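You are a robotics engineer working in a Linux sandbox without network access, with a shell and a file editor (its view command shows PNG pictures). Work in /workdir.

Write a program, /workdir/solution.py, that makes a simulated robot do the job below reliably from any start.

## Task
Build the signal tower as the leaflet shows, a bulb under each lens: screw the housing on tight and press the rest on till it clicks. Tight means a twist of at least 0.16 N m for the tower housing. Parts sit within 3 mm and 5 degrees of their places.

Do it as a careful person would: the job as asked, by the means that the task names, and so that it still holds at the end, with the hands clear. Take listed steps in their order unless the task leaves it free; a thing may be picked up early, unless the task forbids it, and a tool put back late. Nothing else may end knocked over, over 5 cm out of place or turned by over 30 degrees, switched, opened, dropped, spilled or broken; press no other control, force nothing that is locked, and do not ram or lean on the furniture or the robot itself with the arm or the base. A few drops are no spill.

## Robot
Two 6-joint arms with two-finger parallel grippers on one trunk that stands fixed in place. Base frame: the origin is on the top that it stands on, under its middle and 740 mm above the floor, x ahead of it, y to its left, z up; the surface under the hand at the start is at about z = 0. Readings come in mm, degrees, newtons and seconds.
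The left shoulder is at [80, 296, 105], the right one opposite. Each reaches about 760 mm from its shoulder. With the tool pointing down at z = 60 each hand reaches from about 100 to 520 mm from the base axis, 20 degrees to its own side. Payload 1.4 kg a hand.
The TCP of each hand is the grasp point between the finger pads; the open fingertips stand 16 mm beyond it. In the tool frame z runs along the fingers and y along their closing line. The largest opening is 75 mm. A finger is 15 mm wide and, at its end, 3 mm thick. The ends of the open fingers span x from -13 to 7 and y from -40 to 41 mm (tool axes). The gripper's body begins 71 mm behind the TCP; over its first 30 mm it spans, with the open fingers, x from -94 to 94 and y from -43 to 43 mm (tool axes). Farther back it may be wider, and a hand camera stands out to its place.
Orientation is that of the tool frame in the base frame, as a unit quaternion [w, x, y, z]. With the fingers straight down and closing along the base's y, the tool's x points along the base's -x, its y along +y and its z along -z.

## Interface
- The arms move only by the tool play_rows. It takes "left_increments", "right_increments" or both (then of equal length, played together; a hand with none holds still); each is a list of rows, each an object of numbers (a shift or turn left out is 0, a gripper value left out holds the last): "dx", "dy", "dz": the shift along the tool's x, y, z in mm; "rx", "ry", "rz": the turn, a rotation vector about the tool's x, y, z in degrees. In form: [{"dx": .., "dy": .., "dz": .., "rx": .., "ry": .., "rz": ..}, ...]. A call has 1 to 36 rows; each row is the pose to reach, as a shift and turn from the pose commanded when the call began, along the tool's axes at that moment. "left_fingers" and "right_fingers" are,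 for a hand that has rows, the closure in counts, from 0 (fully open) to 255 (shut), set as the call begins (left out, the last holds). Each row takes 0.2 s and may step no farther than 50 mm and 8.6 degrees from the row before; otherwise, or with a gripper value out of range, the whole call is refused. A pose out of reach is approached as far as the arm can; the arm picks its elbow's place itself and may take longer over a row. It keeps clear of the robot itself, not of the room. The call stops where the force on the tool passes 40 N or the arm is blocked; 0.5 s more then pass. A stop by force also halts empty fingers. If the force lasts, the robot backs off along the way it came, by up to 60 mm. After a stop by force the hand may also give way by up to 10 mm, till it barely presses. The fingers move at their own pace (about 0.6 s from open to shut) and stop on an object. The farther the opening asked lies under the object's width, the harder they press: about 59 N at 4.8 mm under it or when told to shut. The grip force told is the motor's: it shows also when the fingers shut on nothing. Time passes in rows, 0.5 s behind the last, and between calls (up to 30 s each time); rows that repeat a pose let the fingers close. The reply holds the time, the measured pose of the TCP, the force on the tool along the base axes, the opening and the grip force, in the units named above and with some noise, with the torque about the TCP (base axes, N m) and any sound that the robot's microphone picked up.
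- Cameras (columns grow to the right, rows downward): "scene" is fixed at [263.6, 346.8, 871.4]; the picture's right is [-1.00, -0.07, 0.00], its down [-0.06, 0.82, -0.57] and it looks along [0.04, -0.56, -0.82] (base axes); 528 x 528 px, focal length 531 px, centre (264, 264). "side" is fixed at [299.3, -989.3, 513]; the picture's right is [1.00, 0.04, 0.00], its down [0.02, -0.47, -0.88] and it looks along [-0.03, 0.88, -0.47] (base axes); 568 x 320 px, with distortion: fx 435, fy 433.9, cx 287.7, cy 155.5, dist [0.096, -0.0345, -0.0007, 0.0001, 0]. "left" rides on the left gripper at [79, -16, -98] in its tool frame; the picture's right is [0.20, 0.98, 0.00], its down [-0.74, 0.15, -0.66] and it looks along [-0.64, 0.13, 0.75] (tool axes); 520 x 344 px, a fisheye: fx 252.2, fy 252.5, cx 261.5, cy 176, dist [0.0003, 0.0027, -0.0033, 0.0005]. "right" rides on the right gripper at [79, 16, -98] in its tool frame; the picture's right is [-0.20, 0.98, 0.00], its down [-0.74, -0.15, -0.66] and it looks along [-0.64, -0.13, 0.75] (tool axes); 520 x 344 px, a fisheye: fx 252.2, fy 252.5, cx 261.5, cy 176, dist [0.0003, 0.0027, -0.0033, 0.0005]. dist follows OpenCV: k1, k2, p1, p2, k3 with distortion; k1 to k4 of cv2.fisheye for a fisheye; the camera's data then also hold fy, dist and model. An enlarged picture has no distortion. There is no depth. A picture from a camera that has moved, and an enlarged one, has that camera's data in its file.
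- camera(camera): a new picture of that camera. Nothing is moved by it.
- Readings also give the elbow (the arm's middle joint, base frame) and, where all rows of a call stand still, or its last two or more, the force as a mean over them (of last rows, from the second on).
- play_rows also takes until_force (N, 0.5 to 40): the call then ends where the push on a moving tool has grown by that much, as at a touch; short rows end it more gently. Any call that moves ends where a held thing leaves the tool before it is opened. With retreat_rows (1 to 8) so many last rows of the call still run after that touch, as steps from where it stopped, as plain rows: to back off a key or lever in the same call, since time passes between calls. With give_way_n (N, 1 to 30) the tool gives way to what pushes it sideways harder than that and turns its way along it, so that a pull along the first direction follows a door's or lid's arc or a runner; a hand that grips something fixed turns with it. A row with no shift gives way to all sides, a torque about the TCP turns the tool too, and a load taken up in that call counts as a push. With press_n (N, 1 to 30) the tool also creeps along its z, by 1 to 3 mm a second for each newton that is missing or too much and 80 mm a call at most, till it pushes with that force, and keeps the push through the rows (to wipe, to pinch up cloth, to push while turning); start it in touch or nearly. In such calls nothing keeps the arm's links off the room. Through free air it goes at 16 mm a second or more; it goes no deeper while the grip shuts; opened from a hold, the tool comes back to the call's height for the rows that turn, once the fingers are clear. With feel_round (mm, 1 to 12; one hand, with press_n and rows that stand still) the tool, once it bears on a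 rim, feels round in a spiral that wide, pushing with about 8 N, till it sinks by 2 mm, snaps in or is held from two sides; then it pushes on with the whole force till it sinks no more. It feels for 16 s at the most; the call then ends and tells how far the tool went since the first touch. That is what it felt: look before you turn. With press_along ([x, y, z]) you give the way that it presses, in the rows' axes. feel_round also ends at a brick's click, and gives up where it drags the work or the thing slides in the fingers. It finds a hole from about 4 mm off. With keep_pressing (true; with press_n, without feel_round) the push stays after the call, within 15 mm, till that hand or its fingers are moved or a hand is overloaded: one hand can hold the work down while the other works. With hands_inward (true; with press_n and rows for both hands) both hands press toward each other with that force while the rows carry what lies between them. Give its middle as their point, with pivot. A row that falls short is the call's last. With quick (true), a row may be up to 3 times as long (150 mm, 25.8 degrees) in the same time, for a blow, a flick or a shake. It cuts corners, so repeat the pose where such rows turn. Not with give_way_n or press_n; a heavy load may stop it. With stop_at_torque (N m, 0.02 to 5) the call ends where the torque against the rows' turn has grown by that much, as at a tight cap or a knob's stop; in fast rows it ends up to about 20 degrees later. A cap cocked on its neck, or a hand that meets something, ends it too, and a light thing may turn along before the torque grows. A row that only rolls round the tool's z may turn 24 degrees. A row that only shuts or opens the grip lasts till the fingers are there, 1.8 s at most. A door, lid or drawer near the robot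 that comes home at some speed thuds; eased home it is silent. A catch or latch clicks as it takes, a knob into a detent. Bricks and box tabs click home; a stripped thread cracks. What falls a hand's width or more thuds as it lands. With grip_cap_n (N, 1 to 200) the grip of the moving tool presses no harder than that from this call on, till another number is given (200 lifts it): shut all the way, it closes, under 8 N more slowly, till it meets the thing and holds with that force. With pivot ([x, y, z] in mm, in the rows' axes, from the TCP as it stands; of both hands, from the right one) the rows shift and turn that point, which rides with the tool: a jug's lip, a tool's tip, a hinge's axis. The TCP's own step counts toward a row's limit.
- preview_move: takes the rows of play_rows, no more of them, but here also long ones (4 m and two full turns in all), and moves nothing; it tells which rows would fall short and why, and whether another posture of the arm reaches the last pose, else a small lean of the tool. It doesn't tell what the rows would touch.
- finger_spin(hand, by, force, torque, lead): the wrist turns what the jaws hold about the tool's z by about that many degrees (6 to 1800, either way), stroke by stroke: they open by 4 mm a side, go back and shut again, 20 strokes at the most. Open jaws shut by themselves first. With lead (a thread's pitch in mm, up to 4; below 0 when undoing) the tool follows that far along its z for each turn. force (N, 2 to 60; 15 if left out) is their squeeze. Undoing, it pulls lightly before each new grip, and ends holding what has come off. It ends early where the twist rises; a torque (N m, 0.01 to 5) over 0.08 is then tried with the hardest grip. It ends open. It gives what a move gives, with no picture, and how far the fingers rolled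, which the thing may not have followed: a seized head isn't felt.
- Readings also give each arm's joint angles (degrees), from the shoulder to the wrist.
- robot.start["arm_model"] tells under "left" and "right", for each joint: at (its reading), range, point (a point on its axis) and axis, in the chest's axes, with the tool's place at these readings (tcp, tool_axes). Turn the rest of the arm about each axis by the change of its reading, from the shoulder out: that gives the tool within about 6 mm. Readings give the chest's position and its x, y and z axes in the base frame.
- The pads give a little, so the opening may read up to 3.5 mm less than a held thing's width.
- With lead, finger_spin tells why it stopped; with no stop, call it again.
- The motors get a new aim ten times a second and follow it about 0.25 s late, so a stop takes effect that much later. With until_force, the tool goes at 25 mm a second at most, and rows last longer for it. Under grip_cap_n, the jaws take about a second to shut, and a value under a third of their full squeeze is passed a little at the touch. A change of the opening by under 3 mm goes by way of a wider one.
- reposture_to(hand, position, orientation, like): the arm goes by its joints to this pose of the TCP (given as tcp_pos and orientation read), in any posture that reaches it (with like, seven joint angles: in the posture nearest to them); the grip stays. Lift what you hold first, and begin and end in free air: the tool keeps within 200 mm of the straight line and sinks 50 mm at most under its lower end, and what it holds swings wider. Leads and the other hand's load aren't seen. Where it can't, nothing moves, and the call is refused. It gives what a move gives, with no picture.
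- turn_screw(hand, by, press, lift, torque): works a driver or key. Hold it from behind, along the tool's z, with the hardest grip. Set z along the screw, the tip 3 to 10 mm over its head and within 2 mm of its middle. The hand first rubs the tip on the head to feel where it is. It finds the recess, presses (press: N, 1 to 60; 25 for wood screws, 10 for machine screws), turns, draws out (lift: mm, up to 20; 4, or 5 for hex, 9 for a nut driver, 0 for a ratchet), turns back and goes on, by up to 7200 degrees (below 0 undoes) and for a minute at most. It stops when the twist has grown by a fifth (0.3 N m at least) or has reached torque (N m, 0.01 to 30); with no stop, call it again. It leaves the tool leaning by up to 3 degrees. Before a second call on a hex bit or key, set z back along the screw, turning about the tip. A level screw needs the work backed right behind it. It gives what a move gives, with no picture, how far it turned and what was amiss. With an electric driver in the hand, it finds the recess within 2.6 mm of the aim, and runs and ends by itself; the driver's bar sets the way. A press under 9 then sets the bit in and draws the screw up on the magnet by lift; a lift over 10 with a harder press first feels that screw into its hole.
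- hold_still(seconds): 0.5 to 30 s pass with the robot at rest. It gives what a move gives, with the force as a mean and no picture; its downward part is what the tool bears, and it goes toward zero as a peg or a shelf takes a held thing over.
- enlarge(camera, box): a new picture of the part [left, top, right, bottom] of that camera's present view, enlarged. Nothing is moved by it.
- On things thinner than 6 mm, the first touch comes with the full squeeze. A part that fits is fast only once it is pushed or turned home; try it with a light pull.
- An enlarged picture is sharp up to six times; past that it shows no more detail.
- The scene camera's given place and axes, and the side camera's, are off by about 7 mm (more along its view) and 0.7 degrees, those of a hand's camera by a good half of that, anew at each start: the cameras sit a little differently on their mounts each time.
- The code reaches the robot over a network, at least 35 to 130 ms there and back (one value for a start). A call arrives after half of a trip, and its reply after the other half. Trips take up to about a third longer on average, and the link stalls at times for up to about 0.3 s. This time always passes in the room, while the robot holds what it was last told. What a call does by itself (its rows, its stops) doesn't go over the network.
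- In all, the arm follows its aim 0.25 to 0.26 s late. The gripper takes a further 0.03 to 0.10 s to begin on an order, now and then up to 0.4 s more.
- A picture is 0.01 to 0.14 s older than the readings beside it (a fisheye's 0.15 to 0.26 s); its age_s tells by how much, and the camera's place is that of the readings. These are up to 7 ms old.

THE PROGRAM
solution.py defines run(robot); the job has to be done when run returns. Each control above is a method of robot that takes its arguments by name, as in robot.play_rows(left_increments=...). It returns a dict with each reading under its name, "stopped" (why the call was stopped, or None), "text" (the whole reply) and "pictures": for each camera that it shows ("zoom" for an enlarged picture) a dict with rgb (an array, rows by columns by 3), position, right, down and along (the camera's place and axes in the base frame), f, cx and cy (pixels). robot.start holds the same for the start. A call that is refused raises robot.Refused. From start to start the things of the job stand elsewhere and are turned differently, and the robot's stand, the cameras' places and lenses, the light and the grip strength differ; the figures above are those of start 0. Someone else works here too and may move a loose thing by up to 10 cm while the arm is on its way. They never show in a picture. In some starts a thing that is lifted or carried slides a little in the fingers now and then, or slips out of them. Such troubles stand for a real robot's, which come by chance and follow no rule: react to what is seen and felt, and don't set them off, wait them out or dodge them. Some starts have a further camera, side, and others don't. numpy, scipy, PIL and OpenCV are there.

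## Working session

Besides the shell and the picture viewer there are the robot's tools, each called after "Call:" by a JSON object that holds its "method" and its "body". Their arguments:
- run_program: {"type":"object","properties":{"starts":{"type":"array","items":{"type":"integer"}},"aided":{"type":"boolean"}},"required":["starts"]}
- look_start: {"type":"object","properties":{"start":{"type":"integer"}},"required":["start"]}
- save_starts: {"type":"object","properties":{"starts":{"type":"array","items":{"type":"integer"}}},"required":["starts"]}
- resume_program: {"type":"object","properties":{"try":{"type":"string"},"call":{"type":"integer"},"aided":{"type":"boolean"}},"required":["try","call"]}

Start 0 reads:
t: 0.0
left_tcp_pos: [389.5, 218.8, 132.0]
left_orientation: [0.003, 0.003, 1.0, -0.004]
left_force: [0.6, 0.8, -0.5]
left_ft_torque: [-0.06, 0.0, -0.04]
left_opening: 75.0
left_gripper_force: 0.0
left_joint angles: [12.2, 24.6, 0.0, 73.0, 82.0, 89.7, 11.9]
left_elbow: [186.9, 273.2, 345.0]
right_tcp_pos: [397.3, -297.4, 131.5]
right_orientation: [-0.001, 0.002, 1.0, 0.003]
right_force: [0.2, 0.2, -0.6]
right_ft_torque: [-0.02, -0.03, -0.01]
right_opening: 75.0
right_gripper_force: 0.1
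right_joint angles: [0.3, 24.9, 0.0, 72.7, 82.5, 89.7, 0.5]
right_elbow: [190.9, -299.1, 345.0]
chest position: [-0.1, -0.1, 104.9]
chest axes: [[1.0, 0.0, 0.0], [0.0, 1.0, 0.0], [0.0, 0.0, 1.0]]
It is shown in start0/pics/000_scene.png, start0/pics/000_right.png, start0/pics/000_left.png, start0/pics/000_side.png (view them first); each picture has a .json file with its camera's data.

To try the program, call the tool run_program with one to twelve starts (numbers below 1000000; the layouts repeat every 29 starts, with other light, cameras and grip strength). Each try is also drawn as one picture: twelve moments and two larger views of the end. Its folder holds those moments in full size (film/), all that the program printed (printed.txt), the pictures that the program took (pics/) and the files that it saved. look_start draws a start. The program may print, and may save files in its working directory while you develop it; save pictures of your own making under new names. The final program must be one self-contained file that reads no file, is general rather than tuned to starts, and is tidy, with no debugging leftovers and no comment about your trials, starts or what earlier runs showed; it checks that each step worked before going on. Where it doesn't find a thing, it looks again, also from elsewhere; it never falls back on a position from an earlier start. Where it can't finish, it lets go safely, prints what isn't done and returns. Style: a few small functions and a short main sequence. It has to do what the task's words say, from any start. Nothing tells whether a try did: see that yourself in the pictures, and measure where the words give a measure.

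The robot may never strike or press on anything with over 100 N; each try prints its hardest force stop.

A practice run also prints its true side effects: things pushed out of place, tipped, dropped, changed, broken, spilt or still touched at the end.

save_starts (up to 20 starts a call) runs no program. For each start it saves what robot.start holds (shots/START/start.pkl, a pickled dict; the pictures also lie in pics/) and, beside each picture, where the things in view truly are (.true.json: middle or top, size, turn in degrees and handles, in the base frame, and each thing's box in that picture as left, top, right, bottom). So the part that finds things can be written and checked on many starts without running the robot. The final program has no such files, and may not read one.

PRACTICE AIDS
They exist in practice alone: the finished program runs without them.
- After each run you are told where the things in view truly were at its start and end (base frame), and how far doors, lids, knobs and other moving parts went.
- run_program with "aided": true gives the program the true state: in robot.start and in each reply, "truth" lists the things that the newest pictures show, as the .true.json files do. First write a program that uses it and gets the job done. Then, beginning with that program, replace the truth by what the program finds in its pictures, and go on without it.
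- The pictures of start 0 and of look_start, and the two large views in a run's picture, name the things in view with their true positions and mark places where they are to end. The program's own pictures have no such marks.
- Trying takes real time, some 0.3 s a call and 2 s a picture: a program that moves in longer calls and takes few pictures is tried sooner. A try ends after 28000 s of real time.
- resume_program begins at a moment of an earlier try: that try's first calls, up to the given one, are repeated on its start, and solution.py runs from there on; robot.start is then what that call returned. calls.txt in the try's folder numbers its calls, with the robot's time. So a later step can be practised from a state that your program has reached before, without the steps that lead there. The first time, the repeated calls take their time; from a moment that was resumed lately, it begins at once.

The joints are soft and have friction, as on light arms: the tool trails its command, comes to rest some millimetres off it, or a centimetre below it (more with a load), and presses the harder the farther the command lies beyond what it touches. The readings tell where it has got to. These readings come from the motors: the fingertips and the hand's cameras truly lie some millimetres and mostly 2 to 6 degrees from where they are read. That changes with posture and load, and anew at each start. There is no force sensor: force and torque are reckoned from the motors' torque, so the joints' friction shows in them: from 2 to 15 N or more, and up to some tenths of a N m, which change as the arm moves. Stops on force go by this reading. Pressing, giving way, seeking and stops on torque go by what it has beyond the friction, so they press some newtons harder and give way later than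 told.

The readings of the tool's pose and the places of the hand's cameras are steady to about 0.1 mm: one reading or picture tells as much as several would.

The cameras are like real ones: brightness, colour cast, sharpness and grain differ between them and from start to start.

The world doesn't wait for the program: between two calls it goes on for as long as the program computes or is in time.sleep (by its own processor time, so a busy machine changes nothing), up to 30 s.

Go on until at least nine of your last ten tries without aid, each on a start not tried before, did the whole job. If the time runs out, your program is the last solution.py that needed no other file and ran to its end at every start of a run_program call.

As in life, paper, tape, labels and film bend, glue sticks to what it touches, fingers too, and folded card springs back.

```bash
cd /workdir; ls -laR . | head -60; nproc; free -g; python3 -V; pip list 2>/dev/null
```

```text
.:
total 16
drwxr-xr-x  4 agent agent 4096 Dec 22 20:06 .
drwxr-xr-x 22 root  root  4096 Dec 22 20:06 ..
drwxr-xr-x  2 agent agent 4096 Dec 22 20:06 pics
drwxr-xr-x  3 agent agent 4096 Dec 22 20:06 start0

./pics:
total 8
drwxr-xr-x 2 agent agent 4096 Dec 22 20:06 .
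drwxr-xr-x 4 agent agent 4096 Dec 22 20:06 ..

./start0:
total 12
drwxr-xr-x 3 agent agent 4096 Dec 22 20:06 .
drwxr-xr-x 4 agent agent 4096 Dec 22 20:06 ..
drwxr-xr-x 2 agent agent 4096 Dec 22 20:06 pics

./start0/pics:
total 1044
drwxr-xr-x 2 agent agent   4096 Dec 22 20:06 .
drwxr-xr-x 3 agent agent   4096 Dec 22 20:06 ..
-rw-r--r-- 1 agent agent    272 Jan  1  1970 000_left.json
-rw-r--r-- 1 agent agent 205185 Jan  1  1970 000_left.png
-rw-r--r-- 1 agent agent    273 Jan  1  1970 000_right.json
-rw-r--r-- 1 agent agent 205218 Jan  1  1970 000_right.png
-rw-r--r-- 1 agent agent    195 Jan  1  1970 000_scene.json
-rw-r--r-- 1 agent agent 385422 Jan  1  1970 000_scene.png
-rw-r--r-- 1 agent agent    273 Jan  1  1970 000_side.json
-rw-r--r-- 1 agent agent 236350 Jan  1  1970 000_side.png
2
               total        used        free      shared  buff/cache   available
Mem:               3           0           3           0           0           3
Swap:              0           0           0
Python 3.13.15
```

View /workdir/start0/pics/000_scene.png

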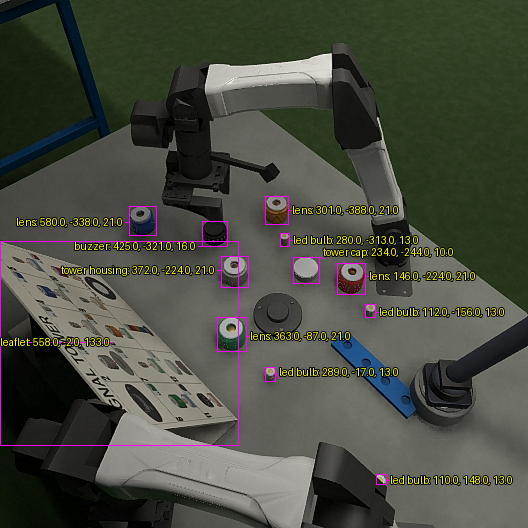

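View /workdir/start0/pics/000_right.png

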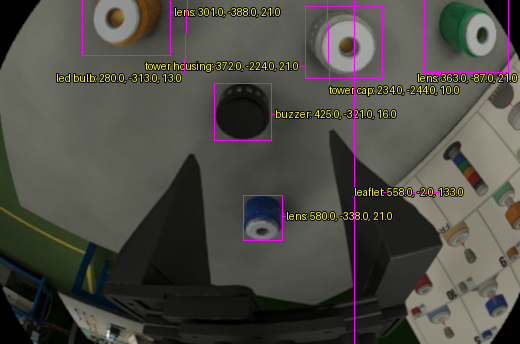

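View /workdir/start0/pics/000_left.png

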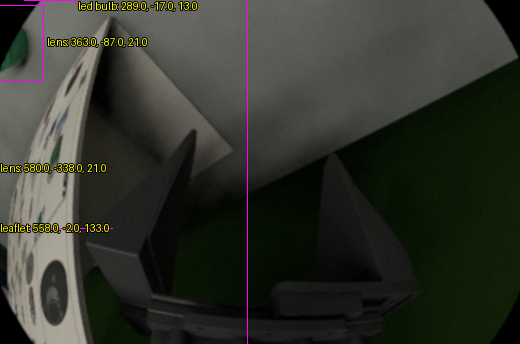

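View /workdir/start0/pics/000_side.png

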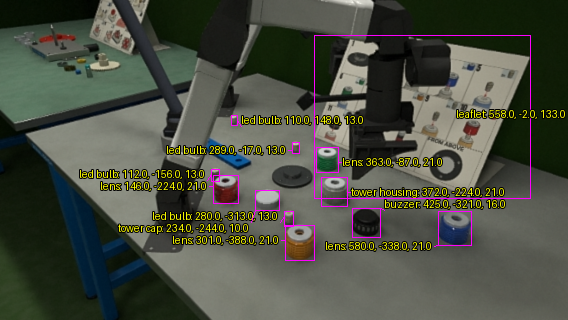

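Call:
{"method": "save_starts", "body": {"starts": [0,1,2,3,4,5,6,7,8,9,10,11,12,13,14,15,16,17,18,19]}}

```text
shots/0: start.pkl, pics/000_scene.true.json, pics/000_right.true.json, pics/000_left.true.json, pics/000_side.true.json
shots/1: start.pkl, pics/000_scene.true.json, pics/000_right.true.json, pics/000_left.true.json, pics/000_side.true.json
shots/2: start.pkl, pics/000_scene.true.json, pics/000_right.true.json, pics/000_left.true.json, pics/000_side.true.json
shots/3: start.pkl, pics/000_scene.true.json, pics/000_right.true.json, pics/000_left.true.json, pics/000_side.true.json
shots/4: start.pkl, pics/000_scene.true.json, pics/000_right.true.json, pics/000_left.true.json, pics/000_side.true.json
shots/5: start.pkl, pics/000_scene.true.json, pics/000_right.true.json, pics/000_left.true.json, pics/000_side.true.json
shots/6: start.pkl, pics/000_scene.true.json, pics/000_right.true.json, pics/000_left.true.json, pics/000_side.true.json
shots/7: start.pkl, pics/000_scene.true.json, pics/000_right.true.json, pics/000_left.true.json, pics/000_side.true.json
shots/8: start.pkl, pics/000_scene.true.json, pics/000_right.true.json, pics/000_left.true.json, pics/000_side.true.json
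shots/9: start.pkl, pics/000_scene.true.json, pics/000_right.true.json, pics/000_left.true.json, pics/000_side.true.json
shots/10: start.pkl, pics/000_scene.true.json, pics/000_right.true.json, pics/000_left.true.json, pics/000_side.true.json
shots/11: start.pkl, pics/000_scene.true.json, pics/000_right.true.json, pics/000_left.true.json, pics/000_side.true.json
shots/12: start.pkl, pics/000_scene.true.json, pics/000_right.true.json, pics/000_left.true.json, pics/000_side.true.json
shots/13: start.pkl, pics/000_scene.true.json, pics/000_right.true.json, pics/000_left.true.json, pics/000_side.true.json
shots/14: start.pkl, pics/000_scene.true.json, pics/000_right.true.json, pics/000_left.true.json, pics/000_side.true.json
shots/15: start.pkl, pics/000_scene.true.json, pics/000_right.true.json, pics/000_left.true.json, pics/000_side.true.json
shots/16: start.pkl, pics/000_scene.true.json, pics/000_right.true.json, pics/000_left.true.json, pics/000_side.true.json
shots/17: start.pkl, pics/000_scene.true.json, pics/000_right.true.json, pics/000_left.true.json, pics/000_side.true.json
shots/18: start.pkl, pics/000_scene.true.json, pics/000_right.true.json, pics/000_left.true.json, pics/000_side.true.json
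shots/19: start.pkl, pics/000_scene.true.json, pics/000_right.true.json, pics/000_left.true.json, pics/000_side.true.json
```

```bash
cd /workdir; cat start0/pics/*.json; python3 -c "
import numpy, scipy, PIL, cv2; print(numpy.__version__, scipy.__version__, PIL.__version__, cv2.__version__)
import pkgutil; print([m.name for m in pkgutil.iter_modules() if 'site-packages' in str(m.module_finder)])"; which gcc g++ cc; lscpu | head -30
```

```text
{"position": [309.4, 204.0, 229.3], "right": [-0.1982, 0.9801, -0.0085], "down": [0.7359, 0.1546, 0.6591], "along": [0.6474, 0.1244, -0.7519], "f": 252.2, "cx": 261.5, "cy": 176.0, "fy": 252.5, "dist": [0.0003, 0.0027, -0.0033, 0.0005], "model": "fisheye", "age_s": 0.163}{"position": [319.4, -281.5, 230.0], "right": [0.2064, 0.9785, 0.0038], "down": [0.7402, -0.1587, 0.6533], "along": [0.6399, -0.1321, -0.7571], "f": 252.2, "cx": 261.5, "cy": 176.0, "fy": 252.5, "dist": [0.0003, 0.0027, -0.0033, 0.0005], "model": "fisheye", "age_s": 0.198}{"position": [263.6, 346.8, 871.4], "right": [-0.9975, -0.0701, 0.0], "down": [-0.0578, 0.8224, -0.566], "along": [0.0396, -0.5646, -0.8244], "f": 530.9, "cx": 264.0, "cy": 264.0, "age_s": 0.065}{"position": [299.3, -989.3, 513.0], "right": [0.9993, 0.0387, 0.0], "down": [0.0182, -0.4701, -0.8824], "along": [-0.0341, 0.8817, -0.4705], "f": 435.0, "cx": 287.7, "cy": 155.5, "fy": 433.9, "dist": [0.096, -0.0345, -0.0007, 0.0001, 0], "model": "radial", "age_s": 0.065}2.3.5 1.16.1 12.3.0 4.12.0
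['OpenGL', 'PIL', 'absl', 'etils', 'fsspec', 'glfw', 'importlib_resources', 'mujoco', 'numpy', 'scipy', 'typing_extensions', 'zipp']which: no gcc in (/usr/local/sbin:/usr/local/bin:/usr/sbin:/usr/bin:/sbin:/bin)
which: no g++ in (/usr/local/sbin:/usr/local/bin:/usr/sbin:/usr/bin:/sbin:/bin)
which: no cc in (/usr/local/sbin:/usr/local/bin:/usr/sbin:/usr/bin:/sbin:/bin)
bash: lscpu: command not found
```

Call:
{"method": "save_starts", "body": {"starts": [20,21,22,23,24,25,26,27,28,29,30,31,32,33,34,35,36,37,38,39]}}

```text
shots/20: start.pkl, pics/000_scene.true.json, pics/000_right.true.json, pics/000_left.true.json, pics/000_side.true.json
shots/21: start.pkl, pics/000_scene.true.json, pics/000_right.true.json, pics/000_left.true.json, pics/000_side.true.json
shots/22: start.pkl, pics/000_scene.true.json, pics/000_right.true.json, pics/000_left.true.json, pics/000_side.true.json
shots/23: start.pkl, pics/000_scene.true.json, pics/000_right.true.json, pics/000_left.true.json, pics/000_side.true.json
shots/24: start.pkl, pics/000_scene.true.json, pics/000_right.true.json, pics/000_left.true.json, pics/000_side.true.json
shots/25: start.pkl, pics/000_scene.true.json, pics/000_right.true.json, pics/000_left.true.json, pics/000_side.true.json
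shots/26: start.pkl, pics/000_scene.true.json, pics/000_right.true.json, pics/000_left.true.json, pics/000_side.true.json
shots/27: start.pkl, pics/000_scene.true.json, pics/000_right.true.json, pics/000_left.true.json, pics/000_side.true.json
shots/28: start.pkl, pics/000_scene.true.json, pics/000_right.true.json, pics/000_left.true.json, pics/000_side.true.json
shots/29: start.pkl, pics/000_scene.true.json, pics/000_right.true.json, pics/000_left.true.json, pics/000_side.true.json
shots/30: start.pkl, pics/000_scene.true.json, pics/000_right.true.json, pics/000_left.true.json, pics/000_side.true.json
shots/31: start.pkl, pics/000_scene.true.json, pics/000_right.true.json, pics/000_left.true.json, pics/000_side.true.json
shots/32: start.pkl, pics/000_scene.true.json, pics/000_right.true.json, pics/000_left.true.json, pics/000_side.true.json
shots/33: start.pkl, pics/000_scene.true.json, pics/000_right.true.json, pics/000_left.true.json, pics/000_side.true.json
shots/34: start.pkl, pics/000_scene.true.json, pics/000_right.true.json, pics/000_left.true.json, pics/000_side.true.json
shots/35: start.pkl, pics/000_scene.true.json, pics/000_right.true.json, pics/000_left.true.json, pics/000_side.true.json
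start 36: the simulator could not run this start; take another
shots/37: start.pkl, pics/000_scene.true.json, pics/000_right.true.json, pics/000_left.true.json, pics/000_side.true.json
shots/38: start.pkl, pics/000_scene.true.json, pics/000_right.true.json, pics/000_left.true.json, pics/000_side.true.json
shots/39: start.pkl, pics/000_scene.true.json, pics/000_right.true.json, pics/000_left.true.json, pics/000_side.true.json
```

```bash
cd /workdir; ls shots/0 shots/0/pics; cat shots/0/pics/000_scene.true.json; echo; python3 -c "
import pickle
s=pickle.load(open('shots/0/start.pkl','rb'))
for k,v in s.items():
    if k=='pictures':
        for c,p in v.items():
            print(c,{a:(b.shape if a=='rgb' else b) for a,b in p.items()})
    else: print(k,repr(v))
"
```

```text
shots/0:
pics
start.pkl

shots/0/pics:
000_left.json
000_left.png
000_left.true.json
000_right.json
000_right.png
000_right.true.json
000_scene.json
000_scene.png
000_scene.true.json
000_side.json
000_side.png
000_side.true.json
{"time_s": 0.0, "things": [{"name": "tower housing", "centre": [372.0, -224.0, 21.0], "size": [50.0, 50.0, 41.0], "yaw": -113.0, "tilt": 0, "foot_top_z": [0.0, 41.0], "box": [221, 256, 248, 287]}, {"name": "led bulb", "centre": [289.0, -17.0, 13.0], "size": [17.0, 17.0, 26.0], "yaw": 162.0, "tilt": 0, "foot_top_z": [0.0, 26.0], "box": [265, 367, 275, 381]}, {"name": "lens", "centre": [580.0, -338.0, 21.0], "size": [50.0, 50.0, 41.0], "yaw": 113.0, "tilt": 0, "foot_top_z": [0.0, 41.0], "box": [129, 206, 156, 235]}, {"name": "led bulb", "centre": [110.0, 148.0, 13.0], "size": [17.0, 17.0, 26.0], "yaw": -36.0, "tilt": 0, "foot_top_z": [0.0, 26.0], "box": [376, 474, 386, 484]}, {"name": "lens", "centre": [363.0, -87.0, 21.0], "size": [50.0, 50.0, 41.0], "yaw": 98.0, "tilt": 0,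 "foot_top_z": [0.0, 41.0], "box": [217, 317, 246, 351]}, {"name": "led bulb", "centre": [112.0, -156.0, 13.0], "size": [17.0, 17.0, 26.0], "yaw": -59.0, "tilt": 0, "foot_top_z": [0.0, 26.0], "box": [365, 304, 375, 317]}, {"name": "lens", "centre": [301.0, -388.0, 21.0], "size": [50.0, 50.0, 41.0], "yaw": 0.0, "tilt": 0, "foot_top_z": [0.0, 41.0], "box": [265, 196, 288, 224]}, {"name": "led bulb", "centre": [280.0, -313.0, 13.0], "size": [17.0, 17.0, 26.0], "yaw": -112.0, "tilt": 0, "foot_top_z": [0.0, 26.0], "box": [280, 233, 289, 246]}, {"name": "lens", "centre": [146.0, -224.0, 21.0], "size": [50.0, 50.0, 41.0], "yaw": -60.0, "tilt": 0, "foot_top_z": [0.0, 41.0], "box": [337, 263, 365, 294]}, {"name": "buzzer", "centre": [425.0, -321.0, 16.0], "size": [50.0, 50.0, 31.0], "yaw": 162.0, "tilt": 0, "foot_top_z": [0.0, 31.0], "box": [202, 221, 227, 246]}, {"name": "tower cap", "centre": [234.0, -244.0, 10.0], "size": [50.0, 50.0, 19.0], "yaw": -143.0, "tilt": 0, "foot_top_z": [0.0, 19.0], "box": [293, 257, 319, 283]}, {"name": "leaflet", "centre": [558.0, -2.0, 133.0], "size": [420.0, 193.0, 265.0], "yaw": -41.0, "tilt": 0, "foot_top_z": [0.0, 265.0], "box": [0, 241, 238, 445]}]}
stopped None
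text 't: 0.0\nleft_tcp_pos: [389.5, 218.8, 132.0]\nleft_orientation: [0.003, 0.003, 1.0, -0.004]\nleft_force: [0.6, 0.8, -0.5]\nleft_ft_torque: [-0.06, 0.0, -0.04]\nleft_opening: 75.0\nleft_gripper_force: 0.0\nleft_joint angles: [12.2, 24.6, 0.0, 73.0, 82.0, 89.7, 11.9]\nleft_elbow: [186.9, 273.2, 345.0]\nright_tcp_pos: [397.3, -297.4, 131.5]\nright_orientation: [-0.001, 0.002, 1.0, 0.003]\nright_force: [0.2, 0.2, -0.6]\nright_ft_torque: [-0.02, -0.03, -0.01]\nright_opening: 75.0\nright_gripper_force: 0.1\nright_joint angles: [0.3, 24.9, 0.0, 72.7, 82.5, 89.7, 0.5]\nright_elbow: [190.9, -299.1, 345.0]\nchest position: [-0.1, -0.1, 104.9]\nchest axes: [[1.0, 0.0, 0.0], [0.0, 1.0, 0.0], [0.0, 0.0, 1.0]]'
t 0.0
left_tcp_pos [389.5, 218.8, 132.0]
left_orientation [0.003, 0.003, 1.0, -0.004]
left_force [0.6, 0.8, -0.5]
left_ft_torque [-0.06, 0.0, -0.04]
left_opening 75.0
left_gripper_force 0.0
left_joint angles [12.2, 24.6, 0.0, 73.0, 82.0, 89.7, 11.9]
left_elbow [186.9, 273.2, 345.0]
right_tcp_pos [397.3, -297.4, 131.5]
right_orientation [-0.001, 0.002, 1.0, 0.003]
right_force [0.2, 0.2, -0.6]
right_ft_torque [-0.02, -0.03, -0.01]
right_opening 75.0
right_gripper_force 0.1
right_joint angles [0.3, 24.9, 0.0, 72.7, 82.5, 89.7, 0.5]
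right_elbow [190.9, -299.1, 345.0]
chest position [-0.1, -0.1, 104.9]
chest axes [[1.0, 0.0, 0.0], [0.0, 1.0, 0.0], [0.0, 0.0, 1.0]]
scene {'position': array([263.6, 346.8, 871.4]), 'right': array([-0.9975, -0.0701,  0.    ]), 'down': array([-0.0578,  0.8224, -0.566 ]), 'along': array([ 0.0396, -0.5646, -0.8244]), 'f': 530.9, 'cx': 264.0, 'cy': 264.0, 'age_s': 0.065, 'rgb': (528, 528, 3)}
right {'position': array([ 319.4, -281.5,  230. ]), 'right': array([0.2064, 0.9785, 0.0038]), 'down': array([ 0.7402, -0.1587,  0.6533]), 'along': array([ 0.6399, -0.1321, -0.7571]), 'f': 252.2, 'cx': 261.5, 'cy': 176.0, 'fy': 252.5, 'dist': array([ 0.0003,  0.0027, -0.0033,  0.0005]), 'model': 'fisheye', 'age_s': 0.198, 'rgb': (344, 520, 3)}
left {'position': array([309.4, 204. , 229.3]), 'right': array([-0.1982,  0.9801, -0.0085]), 'down': array([0.7359, 0.1546, 0.6591]), 'along': array([ 0.6474,  0.1244, -0.7519]), 'f': 252.2, 'cx': 261.5, 'cy': 176.0, 'fy': 252.5, 'dist': array([ 0.0003,  0.0027, -0.0033,  0.0005]), 'model': 'fisheye', 'age_s': 0.163, 'rgb': (344, 520, 3)}
side {'position': array([ 299.3, -989.3,  513. ]), 'right': array([0.9993, 0.0387, 0.    ]), 'down': array([ 0.0182, -0.4701, -0.8824]), 'along': array([-0.0341,  0.8817, -0.4705]), 'f': 435.0, 'cx': 287.7, 'cy': 155.5, 'fy': 433.9, 'dist': array([ 0.096 , -0.0345, -0.0007,  0.0001,  0.    ]), 'model': 'radial', 'age_s': 0.065, 'rgb': (320, 568, 3)}
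arm_model {'left': {'at': [12.17, 24.55, 0.0, 72.99, 82.03, 89.69, 11.87], 'range': [[-148.0, 173.0], [-88.0, 118.0], [0.0, 0.0], [2.0, 175.0], [-88.0, 88.0], [2.0, 178.0], [-118.0, 118.0]], 'point': [[60.0, 300.0, -40.9], [79.5, 295.8, 0.0], [79.5, 295.8, 0.0], [186.8, 272.6, 240.2], [431.9, 219.8, 267.5], [471.1, 211.4, 193.8], [432.7, 219.5, 158.2]], 'axis': [[0.0, 0.0, -1.0], [0.2107, 0.9775, 0.0], [0.0, 0.0, 0.0], [0.2107, 0.9775, 0.0], [0.2107, 0.9775, 0.0], [0.9775, -0.2107, 0.0075], [-0.0062, 0.0069, 1.0]], 'slides': [False, False, False, False, False, False, False], 'tcp': [389.5, 218.8, 26.9], 'tool_axes': [[-1.0, 0.0051, -0.0062], [0.0051, 1.0, -0.0069], [0.0062, -0.0069, -1.0]]}, 'right': {'at': [0.25, 24.89, 0.0, 72.71, 82.52, 89.7, 0.48], 'range': [[-148.0, 173.0], [-88.0, 118.0], [0.0, 0.0], [2.0, 175.0], [-88.0, 88.0], [2.0, 178.0], [-118.0, 118.0]], 'point': [[60.0, -300.0, -40.9], [80.0, -299.9, 0.0], [80.0, -299.9, 0.0], [191.1, -299.4, 239.5], [441.9, -298.3, 266.6], [481.2, -298.1, 192.5], [441.6, -298.1, 157.3]], 'axis': [[0.0, 0.0, 1.0], [-0.0044, 1.0, 0.0], [0.0, 0.0, 0.0], [-0.0044, 1.0, 0.0], [-0.0044, 1.0, 0.0], [-1.0, -0.0044, 0.0023], [-0.0023, 0.0052, -1.0]], 'slides': [False, False, False, False, False, False, False], 'tcp': [397.3, -297.3, 26.4], 'tool_axes': [[-1.0, 0.004, 0.0023], [0.004, 1.0, 0.0051], [-0.0023, 0.0052, -1.0]]}}
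```

```bash
cd /workdir; mkdir -p v; cat > mont.py <<'E'
import sys,cv2,numpy as np
def mont(files,out,cols,scale=1,labels=None):
    ims=[]
    for i,f in enumerate(files):
        im=cv2.imread(f) if isinstance(f,str) else f
        if scale!=1: im=cv2.resize(im,None,fx=scale,fy=scale,interpolation=cv2.INTER_CUBIC if scale>1 else cv2.INTER_AREA)
        im=np.ascontiguousarray(im)
        lab=labels[i] if labels else (f[-30:] if isinstance(f,str) else str(i))
        cv2.putText(im,str(lab),(3,14),0,0.45,(0,255,255),1)
        ims.append(im)
    h=max(i.shape[0] for i in ims);w=max(i.shape[1] for i in ims)
    rows=(len(ims)+cols-1)//cols
    M=np.zeros((rows*h,cols*w,3),np.uint8)
    for k,im in enumerate(ims):
        M[k//cols*h:k//cols*h+im.shape[0],k%cols*w:k%cols*w+im.shape[1]]=im
    cv2.imwrite(out,M)
if __name__=='__main__':
    mont(sys.argv[4:],sys.argv[1],int(sys.argv[2]),float(sys.argv[3]))
E
python3 mont.py v/a.png 3 1 shots/{1,2,3,4,5,6,7,8,9}/pics/000_scene.png; python3 mont.py v/b.png 3 1 shots/{10,11,12,13,14,15,16,17,18}/pics/000_scene.png
```

```text
(no output)
```

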